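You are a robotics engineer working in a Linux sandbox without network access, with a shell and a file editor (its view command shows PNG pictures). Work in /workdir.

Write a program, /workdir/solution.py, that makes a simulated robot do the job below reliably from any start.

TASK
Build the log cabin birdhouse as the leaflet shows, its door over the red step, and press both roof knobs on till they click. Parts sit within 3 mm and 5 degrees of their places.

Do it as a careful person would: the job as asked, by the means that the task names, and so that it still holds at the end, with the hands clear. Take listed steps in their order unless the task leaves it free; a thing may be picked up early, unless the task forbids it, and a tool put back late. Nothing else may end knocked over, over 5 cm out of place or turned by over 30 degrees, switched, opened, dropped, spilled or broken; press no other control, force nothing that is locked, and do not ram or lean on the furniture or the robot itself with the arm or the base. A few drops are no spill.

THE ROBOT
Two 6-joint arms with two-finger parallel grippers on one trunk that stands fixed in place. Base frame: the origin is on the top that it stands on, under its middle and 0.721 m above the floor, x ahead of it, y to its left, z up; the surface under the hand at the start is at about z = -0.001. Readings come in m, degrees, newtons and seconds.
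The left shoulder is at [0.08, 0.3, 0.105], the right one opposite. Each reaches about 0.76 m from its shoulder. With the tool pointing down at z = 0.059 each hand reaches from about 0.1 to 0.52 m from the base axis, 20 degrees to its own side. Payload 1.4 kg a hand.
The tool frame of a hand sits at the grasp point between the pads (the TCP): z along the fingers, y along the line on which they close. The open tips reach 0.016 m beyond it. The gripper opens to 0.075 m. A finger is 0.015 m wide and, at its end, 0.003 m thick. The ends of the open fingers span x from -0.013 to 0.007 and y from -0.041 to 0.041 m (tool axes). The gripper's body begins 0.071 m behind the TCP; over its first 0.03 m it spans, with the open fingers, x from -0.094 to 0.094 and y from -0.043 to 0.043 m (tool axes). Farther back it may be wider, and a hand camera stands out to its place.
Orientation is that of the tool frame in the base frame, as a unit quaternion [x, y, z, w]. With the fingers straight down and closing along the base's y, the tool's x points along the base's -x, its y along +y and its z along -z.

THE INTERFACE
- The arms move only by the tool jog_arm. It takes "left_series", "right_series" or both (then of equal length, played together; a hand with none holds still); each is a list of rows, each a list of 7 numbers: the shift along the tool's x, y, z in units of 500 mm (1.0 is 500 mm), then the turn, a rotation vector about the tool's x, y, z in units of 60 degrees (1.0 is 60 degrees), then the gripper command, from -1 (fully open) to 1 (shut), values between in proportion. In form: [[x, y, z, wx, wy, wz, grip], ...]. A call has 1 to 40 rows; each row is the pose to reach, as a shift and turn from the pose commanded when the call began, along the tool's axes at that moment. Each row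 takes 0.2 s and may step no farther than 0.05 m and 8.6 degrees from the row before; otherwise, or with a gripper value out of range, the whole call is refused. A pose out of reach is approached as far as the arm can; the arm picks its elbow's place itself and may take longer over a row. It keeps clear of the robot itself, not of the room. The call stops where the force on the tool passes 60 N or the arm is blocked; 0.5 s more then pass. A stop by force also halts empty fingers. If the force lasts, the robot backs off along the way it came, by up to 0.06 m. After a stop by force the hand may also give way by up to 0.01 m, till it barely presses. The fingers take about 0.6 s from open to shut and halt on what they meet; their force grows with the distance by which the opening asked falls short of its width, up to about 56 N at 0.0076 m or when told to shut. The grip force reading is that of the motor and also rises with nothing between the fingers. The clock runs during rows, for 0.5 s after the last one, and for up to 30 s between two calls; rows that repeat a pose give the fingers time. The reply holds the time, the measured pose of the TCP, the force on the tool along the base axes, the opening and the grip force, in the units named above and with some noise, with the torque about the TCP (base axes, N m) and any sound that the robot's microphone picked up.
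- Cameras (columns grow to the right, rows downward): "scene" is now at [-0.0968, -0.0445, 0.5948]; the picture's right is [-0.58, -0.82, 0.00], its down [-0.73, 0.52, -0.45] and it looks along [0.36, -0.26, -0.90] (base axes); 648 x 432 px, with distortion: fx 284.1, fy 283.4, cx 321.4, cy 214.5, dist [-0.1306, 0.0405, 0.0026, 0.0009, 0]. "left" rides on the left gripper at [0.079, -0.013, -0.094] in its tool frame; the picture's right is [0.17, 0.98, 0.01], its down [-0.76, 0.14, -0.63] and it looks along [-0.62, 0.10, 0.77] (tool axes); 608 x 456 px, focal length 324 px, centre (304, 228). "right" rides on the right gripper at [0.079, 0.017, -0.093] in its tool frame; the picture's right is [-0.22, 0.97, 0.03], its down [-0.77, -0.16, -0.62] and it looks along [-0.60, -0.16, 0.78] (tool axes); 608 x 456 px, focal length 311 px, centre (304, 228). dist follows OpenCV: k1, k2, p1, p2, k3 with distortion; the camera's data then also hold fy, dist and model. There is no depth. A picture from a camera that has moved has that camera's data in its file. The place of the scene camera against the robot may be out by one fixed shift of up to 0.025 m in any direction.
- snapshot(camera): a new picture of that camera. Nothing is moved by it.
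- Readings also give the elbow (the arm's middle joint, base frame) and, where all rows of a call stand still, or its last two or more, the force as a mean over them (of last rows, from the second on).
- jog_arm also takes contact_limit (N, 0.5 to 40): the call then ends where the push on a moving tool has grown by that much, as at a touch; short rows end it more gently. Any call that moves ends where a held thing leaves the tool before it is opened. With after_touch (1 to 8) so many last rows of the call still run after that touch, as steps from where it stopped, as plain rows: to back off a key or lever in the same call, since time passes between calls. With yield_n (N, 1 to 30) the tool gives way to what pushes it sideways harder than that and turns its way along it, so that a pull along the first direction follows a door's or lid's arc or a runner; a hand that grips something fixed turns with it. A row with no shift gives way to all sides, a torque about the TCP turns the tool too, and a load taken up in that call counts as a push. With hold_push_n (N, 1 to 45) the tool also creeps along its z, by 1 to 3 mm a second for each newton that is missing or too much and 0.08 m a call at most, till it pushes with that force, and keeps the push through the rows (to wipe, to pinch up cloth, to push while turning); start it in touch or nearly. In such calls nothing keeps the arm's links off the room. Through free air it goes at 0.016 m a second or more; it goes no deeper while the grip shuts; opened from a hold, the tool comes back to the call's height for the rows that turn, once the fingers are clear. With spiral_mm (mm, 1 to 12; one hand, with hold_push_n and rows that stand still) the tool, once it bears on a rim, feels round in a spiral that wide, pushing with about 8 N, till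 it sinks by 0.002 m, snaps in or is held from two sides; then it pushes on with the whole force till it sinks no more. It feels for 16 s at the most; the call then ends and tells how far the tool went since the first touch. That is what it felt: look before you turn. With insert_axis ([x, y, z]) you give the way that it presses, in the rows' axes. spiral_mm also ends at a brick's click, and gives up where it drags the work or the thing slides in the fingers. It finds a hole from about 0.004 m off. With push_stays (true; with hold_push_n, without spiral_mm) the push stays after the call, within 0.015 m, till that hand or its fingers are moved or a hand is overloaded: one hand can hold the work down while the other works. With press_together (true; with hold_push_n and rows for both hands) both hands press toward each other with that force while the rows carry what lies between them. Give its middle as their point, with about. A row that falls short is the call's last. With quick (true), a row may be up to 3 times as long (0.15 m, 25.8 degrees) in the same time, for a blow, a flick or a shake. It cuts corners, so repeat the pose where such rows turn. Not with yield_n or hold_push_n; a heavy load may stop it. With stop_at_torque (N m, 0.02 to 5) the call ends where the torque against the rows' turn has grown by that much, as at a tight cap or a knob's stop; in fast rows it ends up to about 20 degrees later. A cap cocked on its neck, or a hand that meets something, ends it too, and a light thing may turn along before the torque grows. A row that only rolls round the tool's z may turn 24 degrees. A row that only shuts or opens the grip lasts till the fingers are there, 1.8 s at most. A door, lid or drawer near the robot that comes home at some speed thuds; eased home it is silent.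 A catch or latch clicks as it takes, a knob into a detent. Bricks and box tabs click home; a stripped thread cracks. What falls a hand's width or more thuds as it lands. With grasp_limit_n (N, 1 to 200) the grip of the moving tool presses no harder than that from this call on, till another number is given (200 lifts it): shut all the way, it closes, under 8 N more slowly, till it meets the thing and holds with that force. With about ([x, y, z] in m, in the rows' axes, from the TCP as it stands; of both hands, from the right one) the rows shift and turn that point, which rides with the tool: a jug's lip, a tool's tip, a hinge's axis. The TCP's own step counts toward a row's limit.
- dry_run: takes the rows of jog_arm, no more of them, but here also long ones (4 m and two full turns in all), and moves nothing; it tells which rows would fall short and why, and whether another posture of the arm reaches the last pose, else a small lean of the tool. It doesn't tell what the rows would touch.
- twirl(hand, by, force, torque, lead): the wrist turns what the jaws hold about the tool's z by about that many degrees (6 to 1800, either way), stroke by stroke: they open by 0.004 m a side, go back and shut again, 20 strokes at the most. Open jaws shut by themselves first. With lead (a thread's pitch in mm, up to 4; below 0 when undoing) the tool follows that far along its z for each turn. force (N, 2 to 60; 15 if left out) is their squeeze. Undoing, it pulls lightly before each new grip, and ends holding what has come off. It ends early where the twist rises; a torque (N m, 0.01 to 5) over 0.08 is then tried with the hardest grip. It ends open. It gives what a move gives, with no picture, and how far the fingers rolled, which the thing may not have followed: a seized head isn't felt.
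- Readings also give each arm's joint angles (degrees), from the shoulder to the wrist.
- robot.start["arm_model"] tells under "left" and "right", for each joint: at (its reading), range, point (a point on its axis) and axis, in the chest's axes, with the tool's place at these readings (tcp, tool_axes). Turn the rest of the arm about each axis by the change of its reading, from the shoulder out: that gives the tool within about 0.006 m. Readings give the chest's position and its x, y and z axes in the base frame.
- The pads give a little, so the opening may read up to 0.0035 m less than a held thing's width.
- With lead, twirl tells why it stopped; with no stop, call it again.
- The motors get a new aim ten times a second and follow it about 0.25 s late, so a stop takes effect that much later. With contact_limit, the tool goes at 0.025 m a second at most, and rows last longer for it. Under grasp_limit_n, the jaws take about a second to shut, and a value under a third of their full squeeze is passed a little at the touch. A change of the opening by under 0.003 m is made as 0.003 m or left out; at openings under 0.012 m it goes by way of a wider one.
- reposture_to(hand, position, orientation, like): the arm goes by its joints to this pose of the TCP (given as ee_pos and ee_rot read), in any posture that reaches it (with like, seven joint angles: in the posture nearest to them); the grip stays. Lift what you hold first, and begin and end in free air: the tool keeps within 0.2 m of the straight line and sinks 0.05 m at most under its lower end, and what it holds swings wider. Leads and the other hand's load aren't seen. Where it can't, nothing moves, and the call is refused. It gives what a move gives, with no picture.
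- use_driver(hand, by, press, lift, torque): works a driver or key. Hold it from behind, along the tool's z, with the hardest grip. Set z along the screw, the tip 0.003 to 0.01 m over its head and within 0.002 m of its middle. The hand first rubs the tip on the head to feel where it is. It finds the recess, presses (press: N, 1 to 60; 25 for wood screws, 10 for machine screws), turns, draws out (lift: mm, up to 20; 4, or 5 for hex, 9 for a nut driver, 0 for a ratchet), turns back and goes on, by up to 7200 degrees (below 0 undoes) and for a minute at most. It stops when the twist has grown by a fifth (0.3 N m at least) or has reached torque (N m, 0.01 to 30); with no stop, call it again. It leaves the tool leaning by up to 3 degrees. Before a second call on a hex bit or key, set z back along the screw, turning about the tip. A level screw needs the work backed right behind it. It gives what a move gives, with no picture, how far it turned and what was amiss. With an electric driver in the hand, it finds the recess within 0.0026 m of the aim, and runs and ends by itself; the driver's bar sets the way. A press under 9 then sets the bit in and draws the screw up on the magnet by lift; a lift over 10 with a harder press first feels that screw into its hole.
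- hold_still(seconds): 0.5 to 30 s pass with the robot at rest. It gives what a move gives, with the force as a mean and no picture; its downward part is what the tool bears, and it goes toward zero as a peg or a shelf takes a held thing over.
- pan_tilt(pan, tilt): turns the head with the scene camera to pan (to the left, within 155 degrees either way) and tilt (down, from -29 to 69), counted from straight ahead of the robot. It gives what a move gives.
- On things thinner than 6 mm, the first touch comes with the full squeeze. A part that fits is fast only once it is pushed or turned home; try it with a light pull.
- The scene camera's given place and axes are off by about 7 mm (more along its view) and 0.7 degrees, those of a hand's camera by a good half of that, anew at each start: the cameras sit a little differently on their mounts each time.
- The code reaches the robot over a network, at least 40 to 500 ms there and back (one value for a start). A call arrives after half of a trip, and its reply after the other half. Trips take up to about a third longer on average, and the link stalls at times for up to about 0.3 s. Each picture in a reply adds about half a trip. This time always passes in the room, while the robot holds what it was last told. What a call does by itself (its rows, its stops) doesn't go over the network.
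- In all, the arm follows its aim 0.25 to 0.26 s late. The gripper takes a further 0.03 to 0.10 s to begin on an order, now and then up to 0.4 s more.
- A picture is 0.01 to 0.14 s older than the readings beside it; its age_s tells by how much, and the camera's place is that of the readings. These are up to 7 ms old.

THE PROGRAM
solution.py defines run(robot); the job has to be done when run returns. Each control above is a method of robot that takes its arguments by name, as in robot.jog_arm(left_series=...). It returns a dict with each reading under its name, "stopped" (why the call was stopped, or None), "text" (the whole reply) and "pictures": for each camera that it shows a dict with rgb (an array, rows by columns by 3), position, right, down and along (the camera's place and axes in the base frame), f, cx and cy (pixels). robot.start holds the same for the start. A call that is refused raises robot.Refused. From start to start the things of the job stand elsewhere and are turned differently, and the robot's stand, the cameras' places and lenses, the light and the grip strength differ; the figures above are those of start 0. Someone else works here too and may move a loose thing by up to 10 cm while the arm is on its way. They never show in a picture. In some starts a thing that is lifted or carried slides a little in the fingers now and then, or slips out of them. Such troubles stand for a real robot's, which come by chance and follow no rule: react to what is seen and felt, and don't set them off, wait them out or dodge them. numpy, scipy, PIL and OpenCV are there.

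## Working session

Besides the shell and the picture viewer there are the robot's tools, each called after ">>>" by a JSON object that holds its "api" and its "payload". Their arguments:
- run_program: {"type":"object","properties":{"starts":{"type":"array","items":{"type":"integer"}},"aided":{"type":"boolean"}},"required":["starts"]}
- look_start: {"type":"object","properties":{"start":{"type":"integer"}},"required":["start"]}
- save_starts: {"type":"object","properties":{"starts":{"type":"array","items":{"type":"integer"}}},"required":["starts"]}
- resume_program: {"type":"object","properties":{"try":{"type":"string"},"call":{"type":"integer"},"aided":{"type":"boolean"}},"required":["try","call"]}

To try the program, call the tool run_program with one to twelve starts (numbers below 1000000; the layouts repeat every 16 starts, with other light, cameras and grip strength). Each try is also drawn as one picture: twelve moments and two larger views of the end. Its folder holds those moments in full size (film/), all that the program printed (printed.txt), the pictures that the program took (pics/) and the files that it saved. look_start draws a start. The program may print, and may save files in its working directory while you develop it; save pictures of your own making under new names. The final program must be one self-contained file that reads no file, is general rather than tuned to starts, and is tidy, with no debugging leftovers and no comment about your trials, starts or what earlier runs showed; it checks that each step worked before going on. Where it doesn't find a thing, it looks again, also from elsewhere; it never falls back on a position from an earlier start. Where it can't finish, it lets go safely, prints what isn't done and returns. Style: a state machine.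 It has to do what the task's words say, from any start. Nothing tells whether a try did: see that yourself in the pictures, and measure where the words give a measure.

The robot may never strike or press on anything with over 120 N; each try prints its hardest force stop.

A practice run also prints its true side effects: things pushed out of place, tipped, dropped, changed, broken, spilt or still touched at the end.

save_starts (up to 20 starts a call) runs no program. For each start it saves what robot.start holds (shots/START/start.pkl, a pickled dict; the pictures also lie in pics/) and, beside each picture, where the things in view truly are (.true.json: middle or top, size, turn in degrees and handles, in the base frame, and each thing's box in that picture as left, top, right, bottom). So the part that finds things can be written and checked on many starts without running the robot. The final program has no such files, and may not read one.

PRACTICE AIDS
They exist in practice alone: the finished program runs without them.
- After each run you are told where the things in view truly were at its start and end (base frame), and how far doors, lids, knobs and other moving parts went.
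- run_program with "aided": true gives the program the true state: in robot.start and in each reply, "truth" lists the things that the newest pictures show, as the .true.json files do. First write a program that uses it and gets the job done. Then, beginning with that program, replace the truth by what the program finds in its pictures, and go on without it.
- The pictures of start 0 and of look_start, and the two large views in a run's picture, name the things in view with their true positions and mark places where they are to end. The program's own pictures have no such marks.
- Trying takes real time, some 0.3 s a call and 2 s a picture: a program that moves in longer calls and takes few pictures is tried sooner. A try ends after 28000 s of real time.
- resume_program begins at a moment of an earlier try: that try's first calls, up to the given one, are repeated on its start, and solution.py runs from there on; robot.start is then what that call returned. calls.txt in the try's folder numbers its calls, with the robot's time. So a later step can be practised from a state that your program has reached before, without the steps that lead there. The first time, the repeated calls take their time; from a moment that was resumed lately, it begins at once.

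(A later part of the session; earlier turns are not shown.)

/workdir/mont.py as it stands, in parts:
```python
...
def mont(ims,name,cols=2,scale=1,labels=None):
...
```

>>> {"api": "run_program", "payload": {"starts": [0]}}

```text
start 0: the program ran to its end; ended at 253 s after 174 calls; force stops 0; side effects: none; picture: runs/008_start0/film.png
truly, at the start (base frame, m): birdhouse floor middle [0.267, -0.264, 0.012], turned 87.0 degrees; long log middle [0.204, -0.695, 0.014], turned 171.0 degrees; long log middle [0.213, -0.651, 0.014], turned -2.0 degrees; short log middle [0.364, -0.127, 0.014], turned -9.0 degrees; short log middle [0.377, -0.072, 0.014], turned -2.0 degrees; long log middle [0.222, -0.61, 0.014], turned -6.0 degrees; long log middle [0.216, -0.547, 0.014], turned -9.0 degrees; short log middle [0.377, -0.031, 0.014], turned -7.0 degrees; short log middle [0.381, 0.031, 0.014], turned -9.0 degrees; long log middle [0.235, -0.505, 0.014], turned 176.0 degrees; long log middle [0.217, -0.459, 0.014], turned -11.0 degrees; short log middle [0.399, 0.067, 0.014], turned 167.0 degrees; short log middle [0.396, 0.114, 0.014], turned -7.0 degrees; door gable middle [0.261, -0.028, 0.053], turned -98.0 degrees; plain gable middle [0.185, -0.024, 0.053], turned -102.0 degrees; birdhouse roof middle [0.036, -0.574, 0.044], turned -99.0 degrees
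truly, at the end (base frame, m): birdhouse floor middle [0.267, -0.264, 0.012], turned 87.0 degrees; long log middle [0.204, -0.695, 0.014], turned 171.0 degrees; long log middle [0.213, -0.651, 0.014], turned -2.0 degrees; short log middle [0.363, -0.125, 0.014], turned -9.0 degrees; short log middle [0.377, -0.072, 0.014], turned -2.0 degrees; long log middle [0.222, -0.61, 0.014], turned -6.0 degrees; long log middle [0.216, -0.547, 0.014], turned -9.0 degrees; short log middle [0.377, -0.031, 0.014], turned -7.0 degrees; short log middle [0.381, 0.031, 0.014], turned -9.0 degrees; long log middle [0.235, -0.505, 0.014], turned 176.0 degrees; long log middle [0.217, -0.459, 0.014], turned -11.0 degrees; short log middle [0.399, 0.067, 0.014], turned 167.0 degrees; short log middle [0.396, 0.114, 0.014], turned -7.0 degrees; door gable middle [0.259, -0.028, 0.053], turned -98.0 degrees; plain gable middle [0.185, -0.024, 0.053], turned -102.0 degrees; birdhouse roof middle [0.036, -0.579, 0.044], turned -99.0 degrees
0.0409 0.1 [0.3606, -0.1303, 0.1548]
log pre 0.0409 0.0 [0.3, 0.4, 1.0]
log at 0.0409 0.2 [-0.4, -0.3, 2.0]
0.0189 55.7 [0.3631, -0.1279, 0.0279]
log grip 0.0189 55.9 [0.5, 0.4, 0.6]
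left [ 46.79902577 -18.58685933 127.90271882   7.68642519  83.44772496
 -26.97819778]
log side 0.0189 56.1 [-2.4, -1.8, -2.0]
log end 0.0189 56.4 [5.7, 1.0, 2.2]
left [ 23.57538856   8.91300253  81.63591181  74.13718241  86.23841675
 -32.65782516]
0.0409 0.0 [0.3627, -0.1266, 0.0301]
0.0449 0.2 [0.2593, -0.0332, 0.2035]
gable pre 0.0449 0.0 [-0.3, 0.4, 1.2]
gable at 0.0449 0.0 [-0.6, 1.4, 0.5]
0.0195 56.3 [0.2616, -0.0294, 0.0667]
gable grip 0.0195 56.4 [-0.3, 1.1, 3.3]
left [ 46.24361287 -19.68746949 134.21224015   3.02117107  83.04583814
 -27.39790976]
gable side 0.0195 55.9 [-2.4, -1.3, -2.2]
gable end 0.0195 56.1 [2.9, -0.2, 0.6]
left [ 23.57538856   8.91300253  81.63591181  74.13718241  86.23841675
 -32.65782516]
0.0445 0.2 [0.261, -0.0289, 0.0667]
0.0416 0.0 [0.0361, -0.5696, 0.2018]
roof pre 0.0416 0.1 [0.4, -0.7, 0.5]
roof at 0.0416 0.0 [0.2, 0.2, 1.3]
0.0172 56.1 [0.0343, -0.5725, 0.0946]
roof grip 0.0172 56.2 [-0.2, -0.2, 2.0]
left [ 52.93202175 -19.5966558  130.24449818   8.67751282  89.23551042
 -24.73088713]
roof side 0.0172 55.6 [-2.0, -1.5, -2.1]
roof end 0.0172 55.2 [1.9, 1.9, 0.3]
left [ 23.57538856   8.91300253  81.63591181  74.13718241  86.23841675
 -32.65782516]
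0.0412 0.1 [0.034, -0.573, 0.0946]
0.0412 0.0 [0.2596, 0.0805, 0.1798]
knob pre 0.0412 0.2 [-1.2, -2.5, -1.1]
knob at 0.0412 0.1 [-0.8, -1.9, -1.3]
0.0 30.9 [0.2594, 0.0803, 0.1765]
knob grip 0.0 30.6 [-2.5, -3.5, -2.8]
left [ 48.58710192 -11.35015909 123.43173503   2.17689001  84.61073808
 -25.37282649]
knob side 0.0 30.2 [2.3, 2.0, 2.9]
knob end 0.0 30.4 [2.2, 1.6, 2.0]
left [ 23.57538856   8.91300253  81.63591181  74.13718241  86.23841675
 -32.65782516]
0.0412 0.1 [0.255, 0.0704, 0.1842]
0.075 0.1 [0.2533, 0.0668, 0.1889]
left [ 47.39634901 -35.84015719 126.03027058  23.36785496  89.68124513
 -33.97178668]
hand side 0.075 0.0 [2.7, 0.9, 1.4]
hand end 0.075 0.2 [2.1, 1.5, 2.2]
```

```bash
cd /workdir && ls && ls src runs && cat src/kin0.py src/arm0.py src/ex4.py
```

```text
g1.py
g2.py
g3.py
g4.py
g5.py
g6.py
mont.py
pics
runs
shots
solution.py
src
start0
v
runs:
002_start1
003_start0
004_start0
006_start0
006_start2
007_start2
007_start5
008_start0

src:
arm0.py
ex1.py
ex2.py
ex3.py
ex4.py
kin0.py
vis0.py
import numpy as np, pickle
from scipy.spatial.transform import Rotation as Rot
def T_(R=None,p=None):
    T=np.eye(4)
    if R is not None: T[:3,:3]=R
    if p is not None: T[:3,3]=p
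    return T
def rx(a): a=np.radians(a); c,s=np.cos(a),np.sin(a); return np.array([[1,0,0],[0,c,-s],[0,s,c]])
def ry(a): a=np.radians(a); c,s=np.cos(a),np.sin(a); return np.array([[c,0,s],[0,1,0],[-s,0,c]])
def rz(a): a=np.radians(a); c,s=np.cos(a),np.sin(a); return np.array([[c,-s,0],[s,c,0],[0,0,1]])
LO=np.array([-148,-88,2,-88,2,-118.]);HI=np.array([173,118,175,88,178,118.])
def fk(q,side=-1):
    m=-side
    T=T_(rz(m*q[0]),[0.06,0.3*side,0.105])@T_(ry(q[1]),[0.02,0,0])@T_(ry(q[2]),[0,0,0.264])@T_(ry(q[3]),[-0.06,0,0.245])
    T=T@T_(rx(m*(q[4]-90)),[0,0,0.074])@T_(rz(m*q[5]))@T_(None,[0.044,0,0.1663])
    return T
def ik(T,side=-1):
    m=-side
    R=T[:3,:3];W=T[:3,3]-R@[0.044,0,0.1663]-[0.06,0.3*side,0.105]
    a=np.degrees(np.arctan2(W[1],W[0]))
    Rl=rz(-a)@R
    p,b,c=Rot.from_matrix(Rl).as_euler('YXZ',degrees=True)
    if p<-60:p+=360
    u=np.hypot(W[0],W[1])-0.02-0.074*np.sin(np.radians(p));v=W[2]-0.074*np.cos(np.radians(p))
    l1,l2=0.264,np.hypot(0.245,0.06);d=np.hypot(u,v)
    ce=(d*d-l1*l1-l2*l2)/(2*l1*l2)
    if abs(ce)>1:return None
    e=np.arccos(ce);q2=np.degrees(np.arctan2(u,v)-np.arctan2(l2*np.sin(e),l1+l2*ce));q3=np.degrees(e+np.arctan2(0.06,0.245))
    return np.array([m*a,q2,q3,p-q2-q3,90+m*b,m*c])
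def margin(q): return -99 if q is None else min((q-LO).min(),(HI-q).min())
def pose(r,h='right'): return T_(Rot.from_quat(r[h+'_ee_rot']).as_matrix(),r[h+'_ee_pos'])
def jq(r,h='right'): return np.delete(np.array(r[h+'_joint angles']),2)
def camT(p): return T_(np.array([p['right'],p['down'],p['along']]).T,p['position'])
DOWN=np.diag([-1,1,-1.])
def lookat(eye,at,C,side=-1):
    """tool pose with the camera at eye looking at at; best roll"""
    z=np.array(at,float)-eye;z/=np.linalg.norm(z);best=None
    x0=np.cross(z,[0.3,0.1,1]);x0/=np.linalg.norm(x0);R0=np.array([x0,np.cross(z,x0),z]).T
    for a in range(0,360,10):
        T=T_(R0@rz(a),eye)@np.linalg.inv(C);q=ik(T,side);s=margin(q)
        if q is None: continue
        s=min(s,8)-0.02*abs(q[5])-0.03*abs(q[4]-90)+50*min(T[2,3]-0.1,0)
        if best is None or s>best[0]:best=(s,T,q)
    return best
LOG=[]
class Arm:
    def __init__(s,robot):
        s.robot=robot; r=robot.start; s.C=np.linalg.inv(pose(r))@camT(r['pictures']['right'])
        T=pose(r); s.r=robot.reposture_to(hand='right',position=list(T[:3,3]),orientation=list(Rot.from_matrix(T[:3,:3]).as_quat())); s.T=T; s.g=-1
    def path(s,Ts,**kw):
        for i in range(0,len(Ts),40):
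            rows=[]
            for T in Ts[i:i+40]:
                D=np.linalg.inv(s.T)@T
                rows.append(list(D[:3,3]/0.5)+list(Rot.from_matrix(D[:3,:3]).as_rotvec(degrees=True)/60)+[s.g])
            s.r=s.robot.jog_arm(right_series=[[float(x) for x in r] for r in rows],**kw); s.T=Ts[i:i+40][-1]
            if s.r['stopped']: print('STOP',s.r['stopped']); s.T=pose(s.r)
        return s.r
    def goq(s,q):
        q0=ik(s.T);n=2
        while True:
            Ts=[fk(q0+(q-q0)*k/n) for k in range(n+1)]
            if all(np.linalg.norm(a[:3,3]-b[:3,3])<0.04 and Rot.from_matrix(a[:3,:3].T@b[:3,:3]).magnitude()<np.radians(7.5) for a,b in zip(Ts,Ts[1:])):break
            n+=1
        for i in range(1,n+1,15): s.path(Ts[i:i+15])
    def via(s,q):
        q0=ik(s.T); up=lambda q:np.array([q[0],min(q[1],5),60,60,q[4],q[5]])
        s.goq(up(q0)); s.goq(up(q)); s.goq(q)
    def snap(s,tag):
        r=s.robot.snapshot(camera='right'); LOG.append((tag,s.r,r,s.T))
OFF=np.array([-0.04,-0.46,1.17,-1.88,-0.45,-0.2])
def cmd(T):
    for t in range(0,40):
        a=np.degrees(np.arctan2(T[1,3]+.3,T[0,3]-.06));T2=T_(rz(a)@ry(-t)@rz(-a)@T[:3,:3],T[:3,3]);q=ik(T2)
        if q is not None and margin(q-OFF)>1: return q-OFF
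def run(robot):
    a=Arm(robot); st=robot.start; CL=np.linalg.inv(pose(st,'left'))@camT(st['pictures']['left'])
    def left(eye,at):
        b=lookat(np.array(eye),at,CL,1);print('left',b[2])
        try: a.l=robot.reposture_to(hand='left',position=list(b[1][:3,3]),orientation=list(Rot.from_matrix(b[1][:3,:3]).as_quat()))
        except robot.Refused as e: print(e)
    def show(tag):
        r=robot.hold_still(seconds=0.5);LOG.append((tag,r,robot.snapshot(camera='left'),robot.snapshot(camera='right')))
        print(tag,r['right_grip_width'],r['right_gripper_force'],r['right_force'])
    def P(p,yaw,t=0): return T_(rz(yaw)@DOWN@ry(t),p)
    def go(p,yaw): a.goq(cmd(P(p,yaw)));a.path([a.T]*2)
    def vert(p,yaw,z0,z1): a.path([fk(cmd(P([p[0],p[1],z],yaw))) for z in np.linspace(z0,z1,8)]);a.path([a.T]*2)
    def grip(g): a.g=g;a.path([a.T]*4);print(a.r['right_grip_width'],a.r['right_gripper_force'],a.r['right_ee_pos'])
    S=np.array([0.36,-0.05,0.18]);u=np.array([-0.45,0.89,0])
    for name,p,yaw,z,g,dz,dist in(('log',(0.364,-0.127),-9,0.024,-0.1,-0.01,0.2),('gable',(0.261,-0.028),82,0.062,-0.2,-0.035,0.21),('roof',(0.036,-0.574),-9,0.089,-0.1,-0.04,0.26),('knob',(0.265,0.091),60,0.024,-0.1,-0.01,0.16)):
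        h=0.2 if name in('gable','roof') else 0.15
        q=cmd(P([*p,h],yaw));q0=ik(a.T);a.goq(np.r_[q0[0],0,80,60,90,q0[5]]);a.goq(np.r_[q[0],0,80,60,90,q[5]]);a.goq(q)
        grip(g);vert(p,yaw,h,z+0.04);show(name+' pre');vert(p,yaw,z+0.04,z-0.002);show(name+' at');grip(1);show(name+' grip');vert(p,yaw,z,h)
        if name=='roof': a.goq(np.r_[q[0],0,80,70,90,q[5]]);a.goq(np.r_[20,0,80,70,90,0])
        Sx=S+([0,-0.06,0.02] if name=='roof' else 0)
        go(Sx,27);left(Sx+u*dist+[0,0,dz-0.01],Sx+[0,0,dz+0.03]);show(name+' side');go(Sx,117);show(name+' end')
        left([0.3,0.25,0.25],[0.45,0.1,0.1])
        if name=='roof': a.goq(np.r_[20,0,80,70,90,0]);a.goq(np.r_[q[0],0,80,70,90,q[5]])
        a.goq(q);vert(p,yaw,h,z-0.002);grip(g);vert(p,yaw,z,h)
    grip(-1);go(S+[0,0,-0.04],27);left(S+u*0.27+[0,0,0.04],S+[0,0,0.1]);show('hand side');go(S+[0,0,-0.04],117);show('hand end')
    pickle.dump(LOG,open('log.pkl','wb'))
```

```bash
cd /workdir && cat src/vis0.py && cat mont.py && cat g6.py
```

```text
import cv2
from scipy.spatial import ConvexHull
MM=1e-3
def inv(T):
    R=T[:3,:3].T; return T_(R,-R@T[:3,3])
def ap(T,P): return P@T[:3,:3].T+T[:3,3]
def exp6(v): return T_(Rot.from_rotvec(v[3:]).as_matrix(),v[:3])
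def log6(T): return np.r_[T[:3,3],Rot.from_matrix(T[:3,:3]).as_rotvec()]
class Shape:
    def __init__(s): s.P=[];s.D=[];s.tag=[];s.rods=[];s.solids=[]
    def line(s,pts,tag,step=3.0,n=None):
        pts=np.array(pts,float)*MM
        for a,b in zip(pts,pts[1:]):
            L=np.linalg.norm(b-a);k=n or max(1,round(L/(step*MM)))
            for t in (np.arange(k)+.5)/k: s.P.append(a+t*(b-a));s.D.append((b-a)/L);s.tag.append(tag)
    def rod(s,a,b,r,tag,n,cut=(-99,99)):
        a,b=np.array(a,float)*MM,np.array(b,float)*MM
        for t in (np.arange(n)+.5)/n: s.rods.append(np.r_[a+t*(b-a),(b-a)/np.linalg.norm(b-a),r*MM,cut[0]*MM,cut[1]*MM]);s.rtag=getattr(s,'rtag',[])+[tag]
    def solid(s,V):
        eq=ConvexHull(np.array(V,float)*MM).equations
        eq=eq[np.unique(eq.round(5),axis=0,return_index=True)[1]]; eq[:,3]+=0.25*MM
        s.solids.append(eq)
    def box(s,lo,hi,tag,n=(None,)*3):
        V=np.array([[x,y,z] for x in(lo[0],hi[0]) for y in(lo[1],hi[1]) for z in(lo[2],hi[2])],float);s.solid(V)
        for i in range(8):
            for k,b in enumerate((4,2,1)):
                if not i&b: s.line([V[i],V[i|b]],tag+('b' if not(i|b)&1 else ''),n=n[k])
    def prism(s,poly,axis,lo,hi,tag,ns,nl):
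        f=lambda p,h:np.insert(np.array(p,float),axis,h)
        s.solid([f(p,h) for p in poly for h in(lo,hi)])
        for i,p in enumerate(poly):
            if nl[i]: s.line([f(p,lo),f(p,hi)],tag,n=nl[i])
            if ns[i]:
                for h in(lo,hi): s.line([f(p,h),f(poly[(i+1)%len(poly)],h)],tag,n=ns[i])
    def done(s):
        s.P=np.array(s.P).reshape(-1,3);s.D=np.array(s.D).reshape(-1,3);s.rods=np.array(s.rods).reshape(-1,9)
        s.tags=np.array(s.tag+2*getattr(s,'rtag',[]))
        return s
    def edges(s,eye):
        c,a,r=s.rods[:,:3],s.rods[:,3:6],s.rods[:,6:7]
        d=eye-c;d-=a*(d*a).sum(1,keepdims=True);D=np.linalg.norm(d,axis=1,keepdims=True);u=d/D;v=np.cross(a,u);k=np.minimum(r/D,1)
        S=[c+r*(k*u+g*np.sqrt(1-k*k)*v) for g in(1,-1)]
        ok=[(p[:,2]>s.rods[:,7])&(p[:,2]<s.rods[:,8]) for p in S]
        return np.vstack([s.P]+S),np.vstack([s.D,a,a]),np.concatenate([np.ones(len(s.P),bool)]+ok)
    def hides(s,P,eye):
        h=np.zeros(len(P),bool)
        for eq in s.solids:
            dp=P@eq[:,:3].T+eq[:,3];de=eq[:,:3]@eye+eq[:,3]
            i=np.flatnonzero(~((dp>0)&(de>0)).any(1)&~h);dp=dp[i]
            t=dp/(dp-de+1e-12)
            h[i]=np.where(dp>0,t,0).max(1)<np.where(de>0,t,1).min(1)
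        return h
def add_log(s,F,half,nc,nw,r,nz,fl,zlo=-99,tag=''):
    """log along x of frame F (mm)"""
    W=lambda x,y,z:F[:3,:3]@np.array([x,y,z],float)+F[:3,3]
    z0=F[2,3]
    xs=[-half,-nc-nw,-nc+nw,nc-nw,nc+nw,half]
    an=np.radians(np.arange(0,361,18));sec=lambda lim:[(r*np.cos(a),max(np.clip(r*np.sin(a),-lim,lim),zlo)) for a in an]
    for i in range(5):
        lim=nz if i%2 else fl
        s.solid([W(x,y,z) for x in xs[i:i+2] for y,z in sec(lim)])
        s.rod(W(xs[i],0,0),W(xs[i+1],0,0),r,tag+'sil',[5,7,22,7,5][i],(z0+max(-lim,zlo),z0+lim))
    w=np.sqrt(r*r-nz*nz);a0=np.arcsin(nz/r)
    for x in(-half,half):
        s.line([W(x,r*np.cos(a),np.clip(r*np.sin(a),-fl,fl)) for a in np.linspace(0,2*np.pi,25)],tag+'end',n=1)
    for g in(1,-1):
        for x in xs[1:5]:
            s.line([W(x,r*np.cos(a),g*min(r*np.sin(a),fl)) for a in np.linspace(a0,np.pi-a0,9)],tag+'arc',n=1)
            s.line([W(x,-w,g*nz),W(x,w,g*nz)],tag+'base',n=6)
        for i in(1,3):
            for y in(-w,w): s.line([W(xs[i],y,g*nz),W(xs[i+1],y,g*nz)],tag+'flat',n=6)
def log_shape(half,nc,nw,r,nz,fl):
    s=Shape();add_log(s,np.eye(4),half,nc,nw,r,nz,fl);return s.done()
def floor_shape(px,py,pz,sx,sy,sz,lx,lz,half,nc,nw,r,nz,fl):
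    s=Shape();s.box((-px,-py,0),(px,py,pz),'plate',(50,45,3));s.box((-sx,-py-sy,0),(sx,-py,sz),'step',(20,8,2))
    for g in(1,-1): add_log(s,T_(rz(90),[g*lx,0,lz]),half,nc,nw,r,nz,fl,pz-lz-1,'s')
    return s.done()
class Pic:
    def __init__(s,p):
        s.rgb=p['rgb'];s.f=p['f'];s.c=np.array([p['cx'],p['cy']])-0.5;s.T=camT(p)
        U,_,Vt=np.linalg.svd(s.T[:3,:3]);s.T[:3,:3]=U@Vt
        im=cv2.GaussianBlur(s.rgb.astype(np.float32),(0,0),0.7)
        L=np.log(im+25);y=L.mean(2)
        ch=cv2.GaussianBlur(np.dstack([L[...,0]-L[...,1],L[...,1]-L[...,2]]),(0,0),0.7)
        s.F=np.dstack([y,1.5*ch[...,0],1.0*ch[...,1]])
        mx,mn=im.max(2),im.min(2)
        s.grey=(mx-mn<0.25*mx+6)
        s.mask=np.zeros(y.shape,bool)
    def proj(s,Q): return Q[...,:2]/Q[...,2:]*s.f+s.c
    def candidates(s,uv,t,R):
        n=np.c_[-t[:,1],t[:,0]];o=np.arange(-R-2,R+2.1,0.5)
        pr=0
        for k in(-2,0,2):
            m=(uv[:,None]+k*t[:,None]+o[None,:,None]*n[:,None]).astype(np.float32)
            pr=pr+cv2.remap(s.F,m[...,0],m[...,1],cv2.INTER_LINEAR,borderMode=cv2.BORDER_REPLICATE)/3
        g=np.linalg.norm(pr[:,3:]-pr[:,:-3],axis=2)/1.5;o=(o[3:]+o[:-3])/2
        a,b,c=g[:,:-2],g[:,1:-1],g[:,2:]
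        pk=(b>a)&(b>=c)
        pos=o[1:-1]+0.25*(a-c)/np.minimum(a-2*b+c,-1e-9)
        st=np.where(pk,b,0);i=np.argsort(-st,1)[:,:4]
        return n,np.take_along_axis(pos,i,1),np.take_along_axis(st,i,1)
def visible(pic,items,k):
    sh,T=items[k];P,D,ok=sh.edges(inv(T)[:3,3]);Q=ap(T,P);ok&=Q[:,2]>0.02
    uv=pic.proj(Q);H,W=pic.mask.shape
    ok&=(uv[:,0]>3)&(uv[:,0]<W-4)&(uv[:,1]>3)&(uv[:,1]<H-4)
    i=np.flatnonzero(ok);i=i[~pic.mask[uv[i,1].astype(int),uv[i,0].astype(int)]]
    for s2,T2 in items:
        Ti=inv(T2);i=i[~s2.hides(ap(Ti,Q[i]),Ti[:3,3])]
    t=pic.proj(Q[i]+1e-4*D[i]@T[:3,:3].T)-uv[i];l=np.linalg.norm(t,axis=1)
    g=l*Q[i,2]/pic.f>0.25e-4
    return i[g],P[i][g],uv[i][g],t[g]/l[g,None]
def fit(pic,items,k,info=None,sched=((14,6),(8,3),(5,1.5),(3,0.9))):
    sh,T=items[k];T0=T.copy();items=list(items)
    info=np.diag(1/np.r_[[0.02]*3,[0.1]*3]**2) if info is None else info
    for R,sg in sched:
        items[k]=(sh,T);i,P,uv,t=visible(pic,items,k)
        if len(i)<10: return T,None
        n,pos,st=pic.candidates(uv,t,R);w0=st**2/(st**2+0.03**2)
        for it in range(5):
            Q=ap(T,P);d=((pic.proj(Q)-uv)*n).sum(1);e=pos-d[:,None]
            w=w0*np.exp(-e*e/(2*sg*sg));W=w.sum(1);r=(w*e).sum(1)/(W+1e-9);W=W/(W+0.15)
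            g=np.c_[n,-(n*Q[:,:2]).sum(1)/Q[:,2]]*pic.f/Q[:,2:];g=g@T[:3,:3]
            J=np.c_[g,np.cross(P,g)];A=(J.T*W)@J/(sg*sg*4);b=(J.T*W)@r/(sg*sg*4)
            T=T@exp6(np.linalg.solve(A+info,b-info@log6(inv(T0)@T)))
    return T,dict(i=i,uv=uv,n=n,pos=d+r,r=r,W=W,A=A,score=W.mean())
def draw(pic,items,scale=2,im=None):
    im=cv2.resize(pic.rgb[:,:,::-1],None,fx=scale,fy=scale,interpolation=cv2.INTER_CUBIC) if im is None else im
    for k in range(len(items)):
        i,P,uv,t=visible(pic,items,k)
        for p in (uv+.5)*scale-.5: cv2.circle(im,(int(p[0]*16),int(p[1]*16)),10,[(0,255,0),(255,255,0),(255,0,255)][k%3],-1,cv2.LINE_AA,4)
    return im
def finger_mask(pic):
    g=cv2.morphologyEx(pic.grey.astype(np.uint8),cv2.MORPH_OPEN,np.ones((3,3)));g[:150]=0
    n,lab=cv2.connectedComponents(g);m=np.isin(lab,[l for l in np.unique(lab[-3:]) if l])
    pic.mask=cv2.dilate(m.astype(np.uint8),np.ones((9,9)))>0
def edge_maps(pic,tol):
    gx=cv2.Sobel(pic.F,cv2.CV_32F,1,0)/8;gy=cv2.Sobel(pic.F,cv2.CV_32F,0,1)/8
    a,b,c=(gx*gx).sum(2),(gx*gy).sum(2),(gy*gy).sum(2);th=0.5*np.arctan2(2*b,a-c);m=np.sqrt(np.hypot(a-c,2*b))
    s=m*m/(m*m+0.025**2+(1.2*cv2.blur(m,(9,9)))**2);out=[]
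    for k in range(12):
        e=s*np.cos(th-k*np.pi/12)**8;e=cv2.dilate(e.astype(np.float32),np.ones((2*tol+1,)*2));e=cv2.blur(e,(tol+1|1,)*2);e[pic.mask]=0.2
        out.append(np.pad(e,1,constant_values=0.2))
    return np.array(out)
def search(pic,items,k,span,turn,step=0.002,top=4):
    sh,T=items[k];i,P,uv,t=visible(pic,items,k);j=slice(None,None,max(1,len(i)//250));P,t=P[j],t[j]
    E=edge_maps(pic,max(1,int(0.7*step*pic.f/np.median(ap(T,P)[:,2]))));H,W=pic.mask.shape
    g=np.arange(-span,span+1e-9,step);S=np.array([(x,y,0) for x in g for y in g]);res=[]
    da=np.degrees(step/np.abs(P[:,:2]).max());
    for a in np.arange(-int(turn/da),int(turn/da)+1)*da:
        Q=(ap(T@T_(rz(a)),P)[None]+(S@T[:3,:3].T)[:,None]).astype(np.float32);p=pic.proj(Q)
        o=np.round((np.arctan2(t[:,0],-t[:,1])-np.radians(a))/np.pi*12).astype(int)%12
        sc=E[o,np.clip(p[...,1]+1.5,0,H+1).astype(int),np.clip(p[...,0]+1.5,0,W+1).astype(int)].mean(1)
        res+=[(sc[m],S[m],a) for m in np.argsort(-sc)[:12]]
    res.sort(key=lambda x:-x[0]);out=[]
    for sc,d,a in res:
        if all(np.linalg.norm(d-d2)>2.5*step or abs(a-a2)>2.5*da for _,d2,a2 in out):out.append((sc,d,a))
        if len(out)==top:break
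    return [T@T_(rz(a),d) for _,d,a in out]
def locate(pic,items,k,span,turn,info=None):
    best=None
    for T in search(pic,items,k,span,turn):
        it=list(items);it[k]=(it[k][0],T);T,r=fit(pic,it,k,info)
        if r and(best is None or r['score']>best[1]['score']):best=(T,r)
    return best
def shape_fit(mk,G,free,views,iters=4,sched=((5,2),(3,1.0)),info=None,verbose=True):
    """views: list of [pic,T]"""
    for it in range(iters):
        sh=mk(**G);shs=[mk(**{**G,p:G[p]+0.02}) for p in free];A=np.eye(len(free))*0.3;b=np.zeros(len(free));sc=[]
        for v in views:
            pic,T=v[:2];T,r=fit(pic,[(sh,T)],0,info,sched);v[1]=T;e=inv(T)[:3,3];P=sh.edges(e)[0][r['i']];Q=ap(T,P);n=r['n']
            g=np.c_[n,-(n*Q[:,:2]).sum(1)/Q[:,2]]*pic.f/Q[:,2:];g=g@T[:3,:3];J=np.c_[g,np.cross(P,g)]
            K=np.array([((s.edges(e)[0][r['i']]-P)*g).sum(1)/0.02 for s in shs]).T;W=r['W']
            Hi=np.linalg.inv((J.T*W)@J+(0 if info is None else 4*info)+1e-3*np.eye(6));K=K-J@Hi@((J.T*W)@K)
            A+=(K.T*W)@K;b+=(K.T*W)@r['r'];sc.append(r['score'])
        d=np.linalg.solve(A,b)*1.5
        for p,x in zip(free,d):G[p]=round(float(G[p]+x),2)
    if verbose:print(round(np.mean(sc),3),G)
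    return G
import cv2,numpy as np
def mont(ims,name,cols=2,scale=1,labels=None):
    out=[]
    for i,im in enumerate(ims):
        im=np.ascontiguousarray(im)
        if scale!=1: im=cv2.resize(im,None,fx=scale,fy=scale,interpolation=cv2.INTER_CUBIC if scale>1 else cv2.INTER_AREA)
        im=im.copy()
        if labels is not None: cv2.putText(im,str(labels[i]),(5,18),0,0.55,(0,255,255),2)
        out.append(im)
    h=max(i.shape[0] for i in out);w=max(i.shape[1] for i in out)
    out=[np.pad(i,((0,h-i.shape[0]),(0,w-i.shape[1]),(0,0))) for i in out]
    while len(out)%cols: out.append(out[0]*0)
    cv2.imwrite(name,np.vstack([np.hstack(out[i:i+cols]) for i in range(0,len(out),cols)]))
exec(open('src/kin0.py').read());exec(open('src/vis0.py').read())
from mont import *
np.set_printoptions(precision=1,suppress=True,linewidth=170)
L=pickle.load(open('runs/004_start0/log.pkl','rb'))
print([l[1]['text'].split('\n')[-1] for l in L[-2:]],L[-1][1]['stopped'])
C=inv(pose(L[0][1]))@camT(L[0][2]['pictures']['right'])
def getpic(i):
    pic=Pic(L[i][2]['pictures']['right']);q=ik(pic.T@inv(C));finger_mask(pic)
    pic.T=fk(q+[-0.04,-0.46,1.17,-1.88,-0.45,-0.2])@C@exp6(np.r_[4.61e-3,.34e-3,-5.6e-3,np.radians([-.25,.36,.07])]);return pic
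def gable(hx,t,h0,ax,h1,pr,ph,dr,dz):
    s=Shape();s.prism([(-hx,0),(hx,0),(hx,h0),(ax,h1),(-ax,h1),(-hx,h0)],1,-t,t,'g',[40,4,26,5,26,4],[5]*6)
    s.rod((0,0,h1),(0,0,ph-2),pr,'peg',10)
    for y in(-t,t): s.line([(dr*np.cos(a),y,dz+dr*np.sin(a)) for a in np.linspace(0,2*np.pi,25)],'door',n=1)
    return s.done()
def roof(L,bw,bh,bl,hx,hr,ey,ez,iz,th):
    s=Shape();s.box((-bl,-bw,-bh),(bl,bw,0),'beam',(40,5,4))
    for g in(1,-1):
        s.prism([(g*bw,-iz),(g*ey,-ez),(g*(ey-th*.55),-ez-th*.83),(g*bw,-iz-th*1.2)],0,-L,L,'r',[30,1,30,0],[40,40,40,0])
        s.line([(g*hx+hr*np.cos(a),hr*np.sin(a),0) for a in np.linspace(0,2*np.pi,13)],'hole',n=1)
    return s.done()
Gg=dict(hx=85,t=10,h0=16,ax=8,h1=68,pr=3.2,ph=96,dr=13,dz=32);sh=gable(**Gg);vg=[]
for i in(4,5,6):
    pic=getpic(i);T,r=locate(pic,[(sh,inv(pic.T)@T_(rz(-98),[.261,-.028,.005]) if i!=6 else inv(pic.T)@T_(rz(-102),[.185,-.024,.005]))],0,0.004,2,np.diag(1/np.r_[[.001]*3,[.005]*3]**2));vg.append([pic,T]);print(r['score'])
Gr=dict(L=72,bw=8,bh=20,bl=74,hx=45,hr=4.5,ey=98,ez=75,iz=13,th=4);sr=roof(**Gr);vr=[]
for i in(10,11,12):
    pic=getpic(i);T,r=locate(pic,[(sr,inv(pic.T)@T_(rz(-9),[.036,-.574,.084]))],0,0.004,2,np.diag(1/np.r_[[.001]*3,[.005]*3]**2));vr.append([pic,T]);print(r['score'])
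mont([draw(v[0],[(sh,v[1])],2)[y:y+520,x:x+700] for v,(x,y) in zip(vg[::2],((330,200),(200,200)))]+[draw(v[0],[(sr,v[1])],2)[y:y+660,x:x+700] for v,(x,y) in zip(vr[1:],((280,0),(240,0)))],'v/a.png')
```

```bash
cd /workdir && cat > h1.py <<'E'
import pickle
from mont import *
L=pickle.load(open('runs/008_start0/log.pkl','rb'))
print([l[0] for l in L])
D={l[0]:l for l in L}
ims=[D[t][2]['pictures']['left']['rgb'][:,:,::-1] for t in('log side','log end','gable side','gable end','roof side','roof end')]
mont(ims,'v/a.png',2,1)
E
python h1.py
```

```text
['log pre', 'log at', 'log grip', 'log side', 'log end', 'gable pre', 'gable at', 'gable grip', 'gable side', 'gable end', 'roof pre', 'roof at', 'roof grip', 'roof side', 'roof end', 'knob pre', 'knob at', 'knob grip', 'knob side', 'knob end', 'hand side', 'hand end']
```

View /workdir/v/a.png

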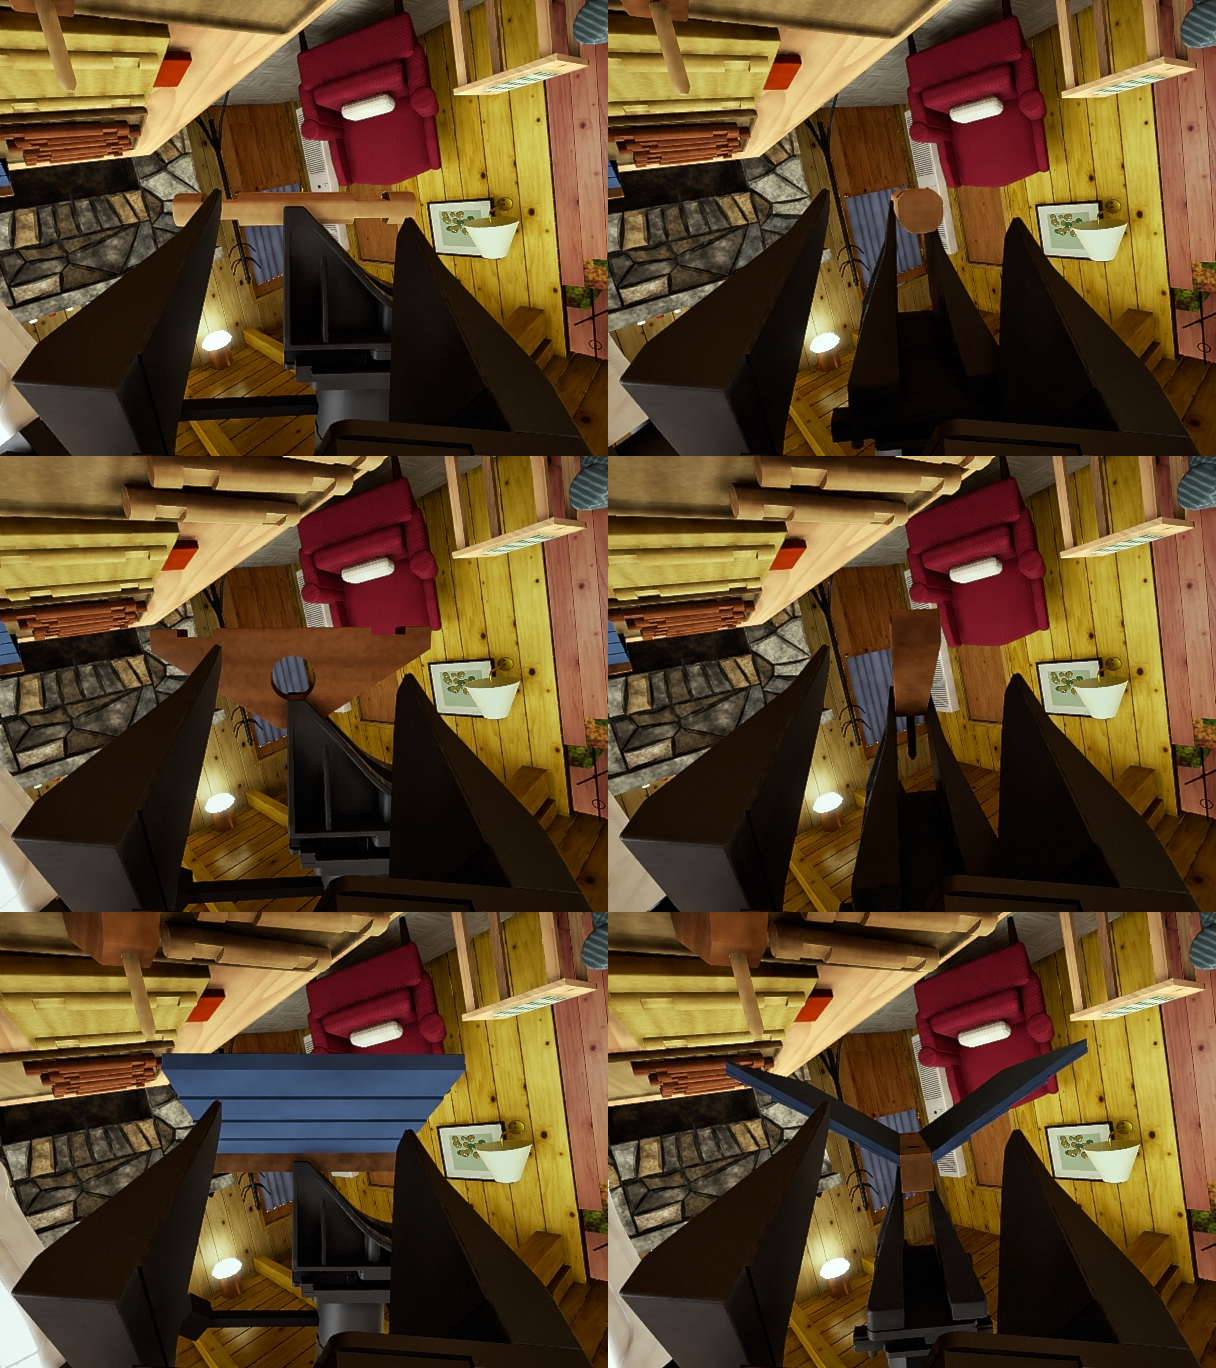

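```bash
cd /workdir && cat > h1.py <<'E'
import pickle
from mont import *
L=pickle.load(open('runs/008_start0/log.pkl','rb'))
D={l[0]:l for l in L}
def g(t,x0,y0,x1,y1,s,c=2,cam='left'):
    im=D[t][c]['pictures'][cam]['rgb'][y0:y1,x0:x1,::-1]
    im=(255*(im/255.)**0.7).astype(np.uint8)
    return cv2.resize(im[::-1,::-1],None,fx=s,fy=s,interpolation=cv2.INTER_CUBIC)
a=g('log side',160,180,430,240,4.5);b=g('log end',275,175,350,250,5);c=g('gable side',140,160,440,270,4);d=g('gable end',265,140,350,315,2.2);e=g('roof end',270,205,350,295,4.4)
mont([a,c],'v/a.png',1);mont([b,d,e],'v/b.png',3)
A=cv2.imread('v/a.png');B=cv2.imread('v/b.png')
w=max(A.shape[1],B.shape[1]);p=lambda i:np.pad(i,((0,0),(0,w-i.shape[1]),(0,0)))
cv2.imwrite('v/a.png',np.vstack([p(a),p(c),p(B)]))
E
python h1.py
```

```text
(no output)
```

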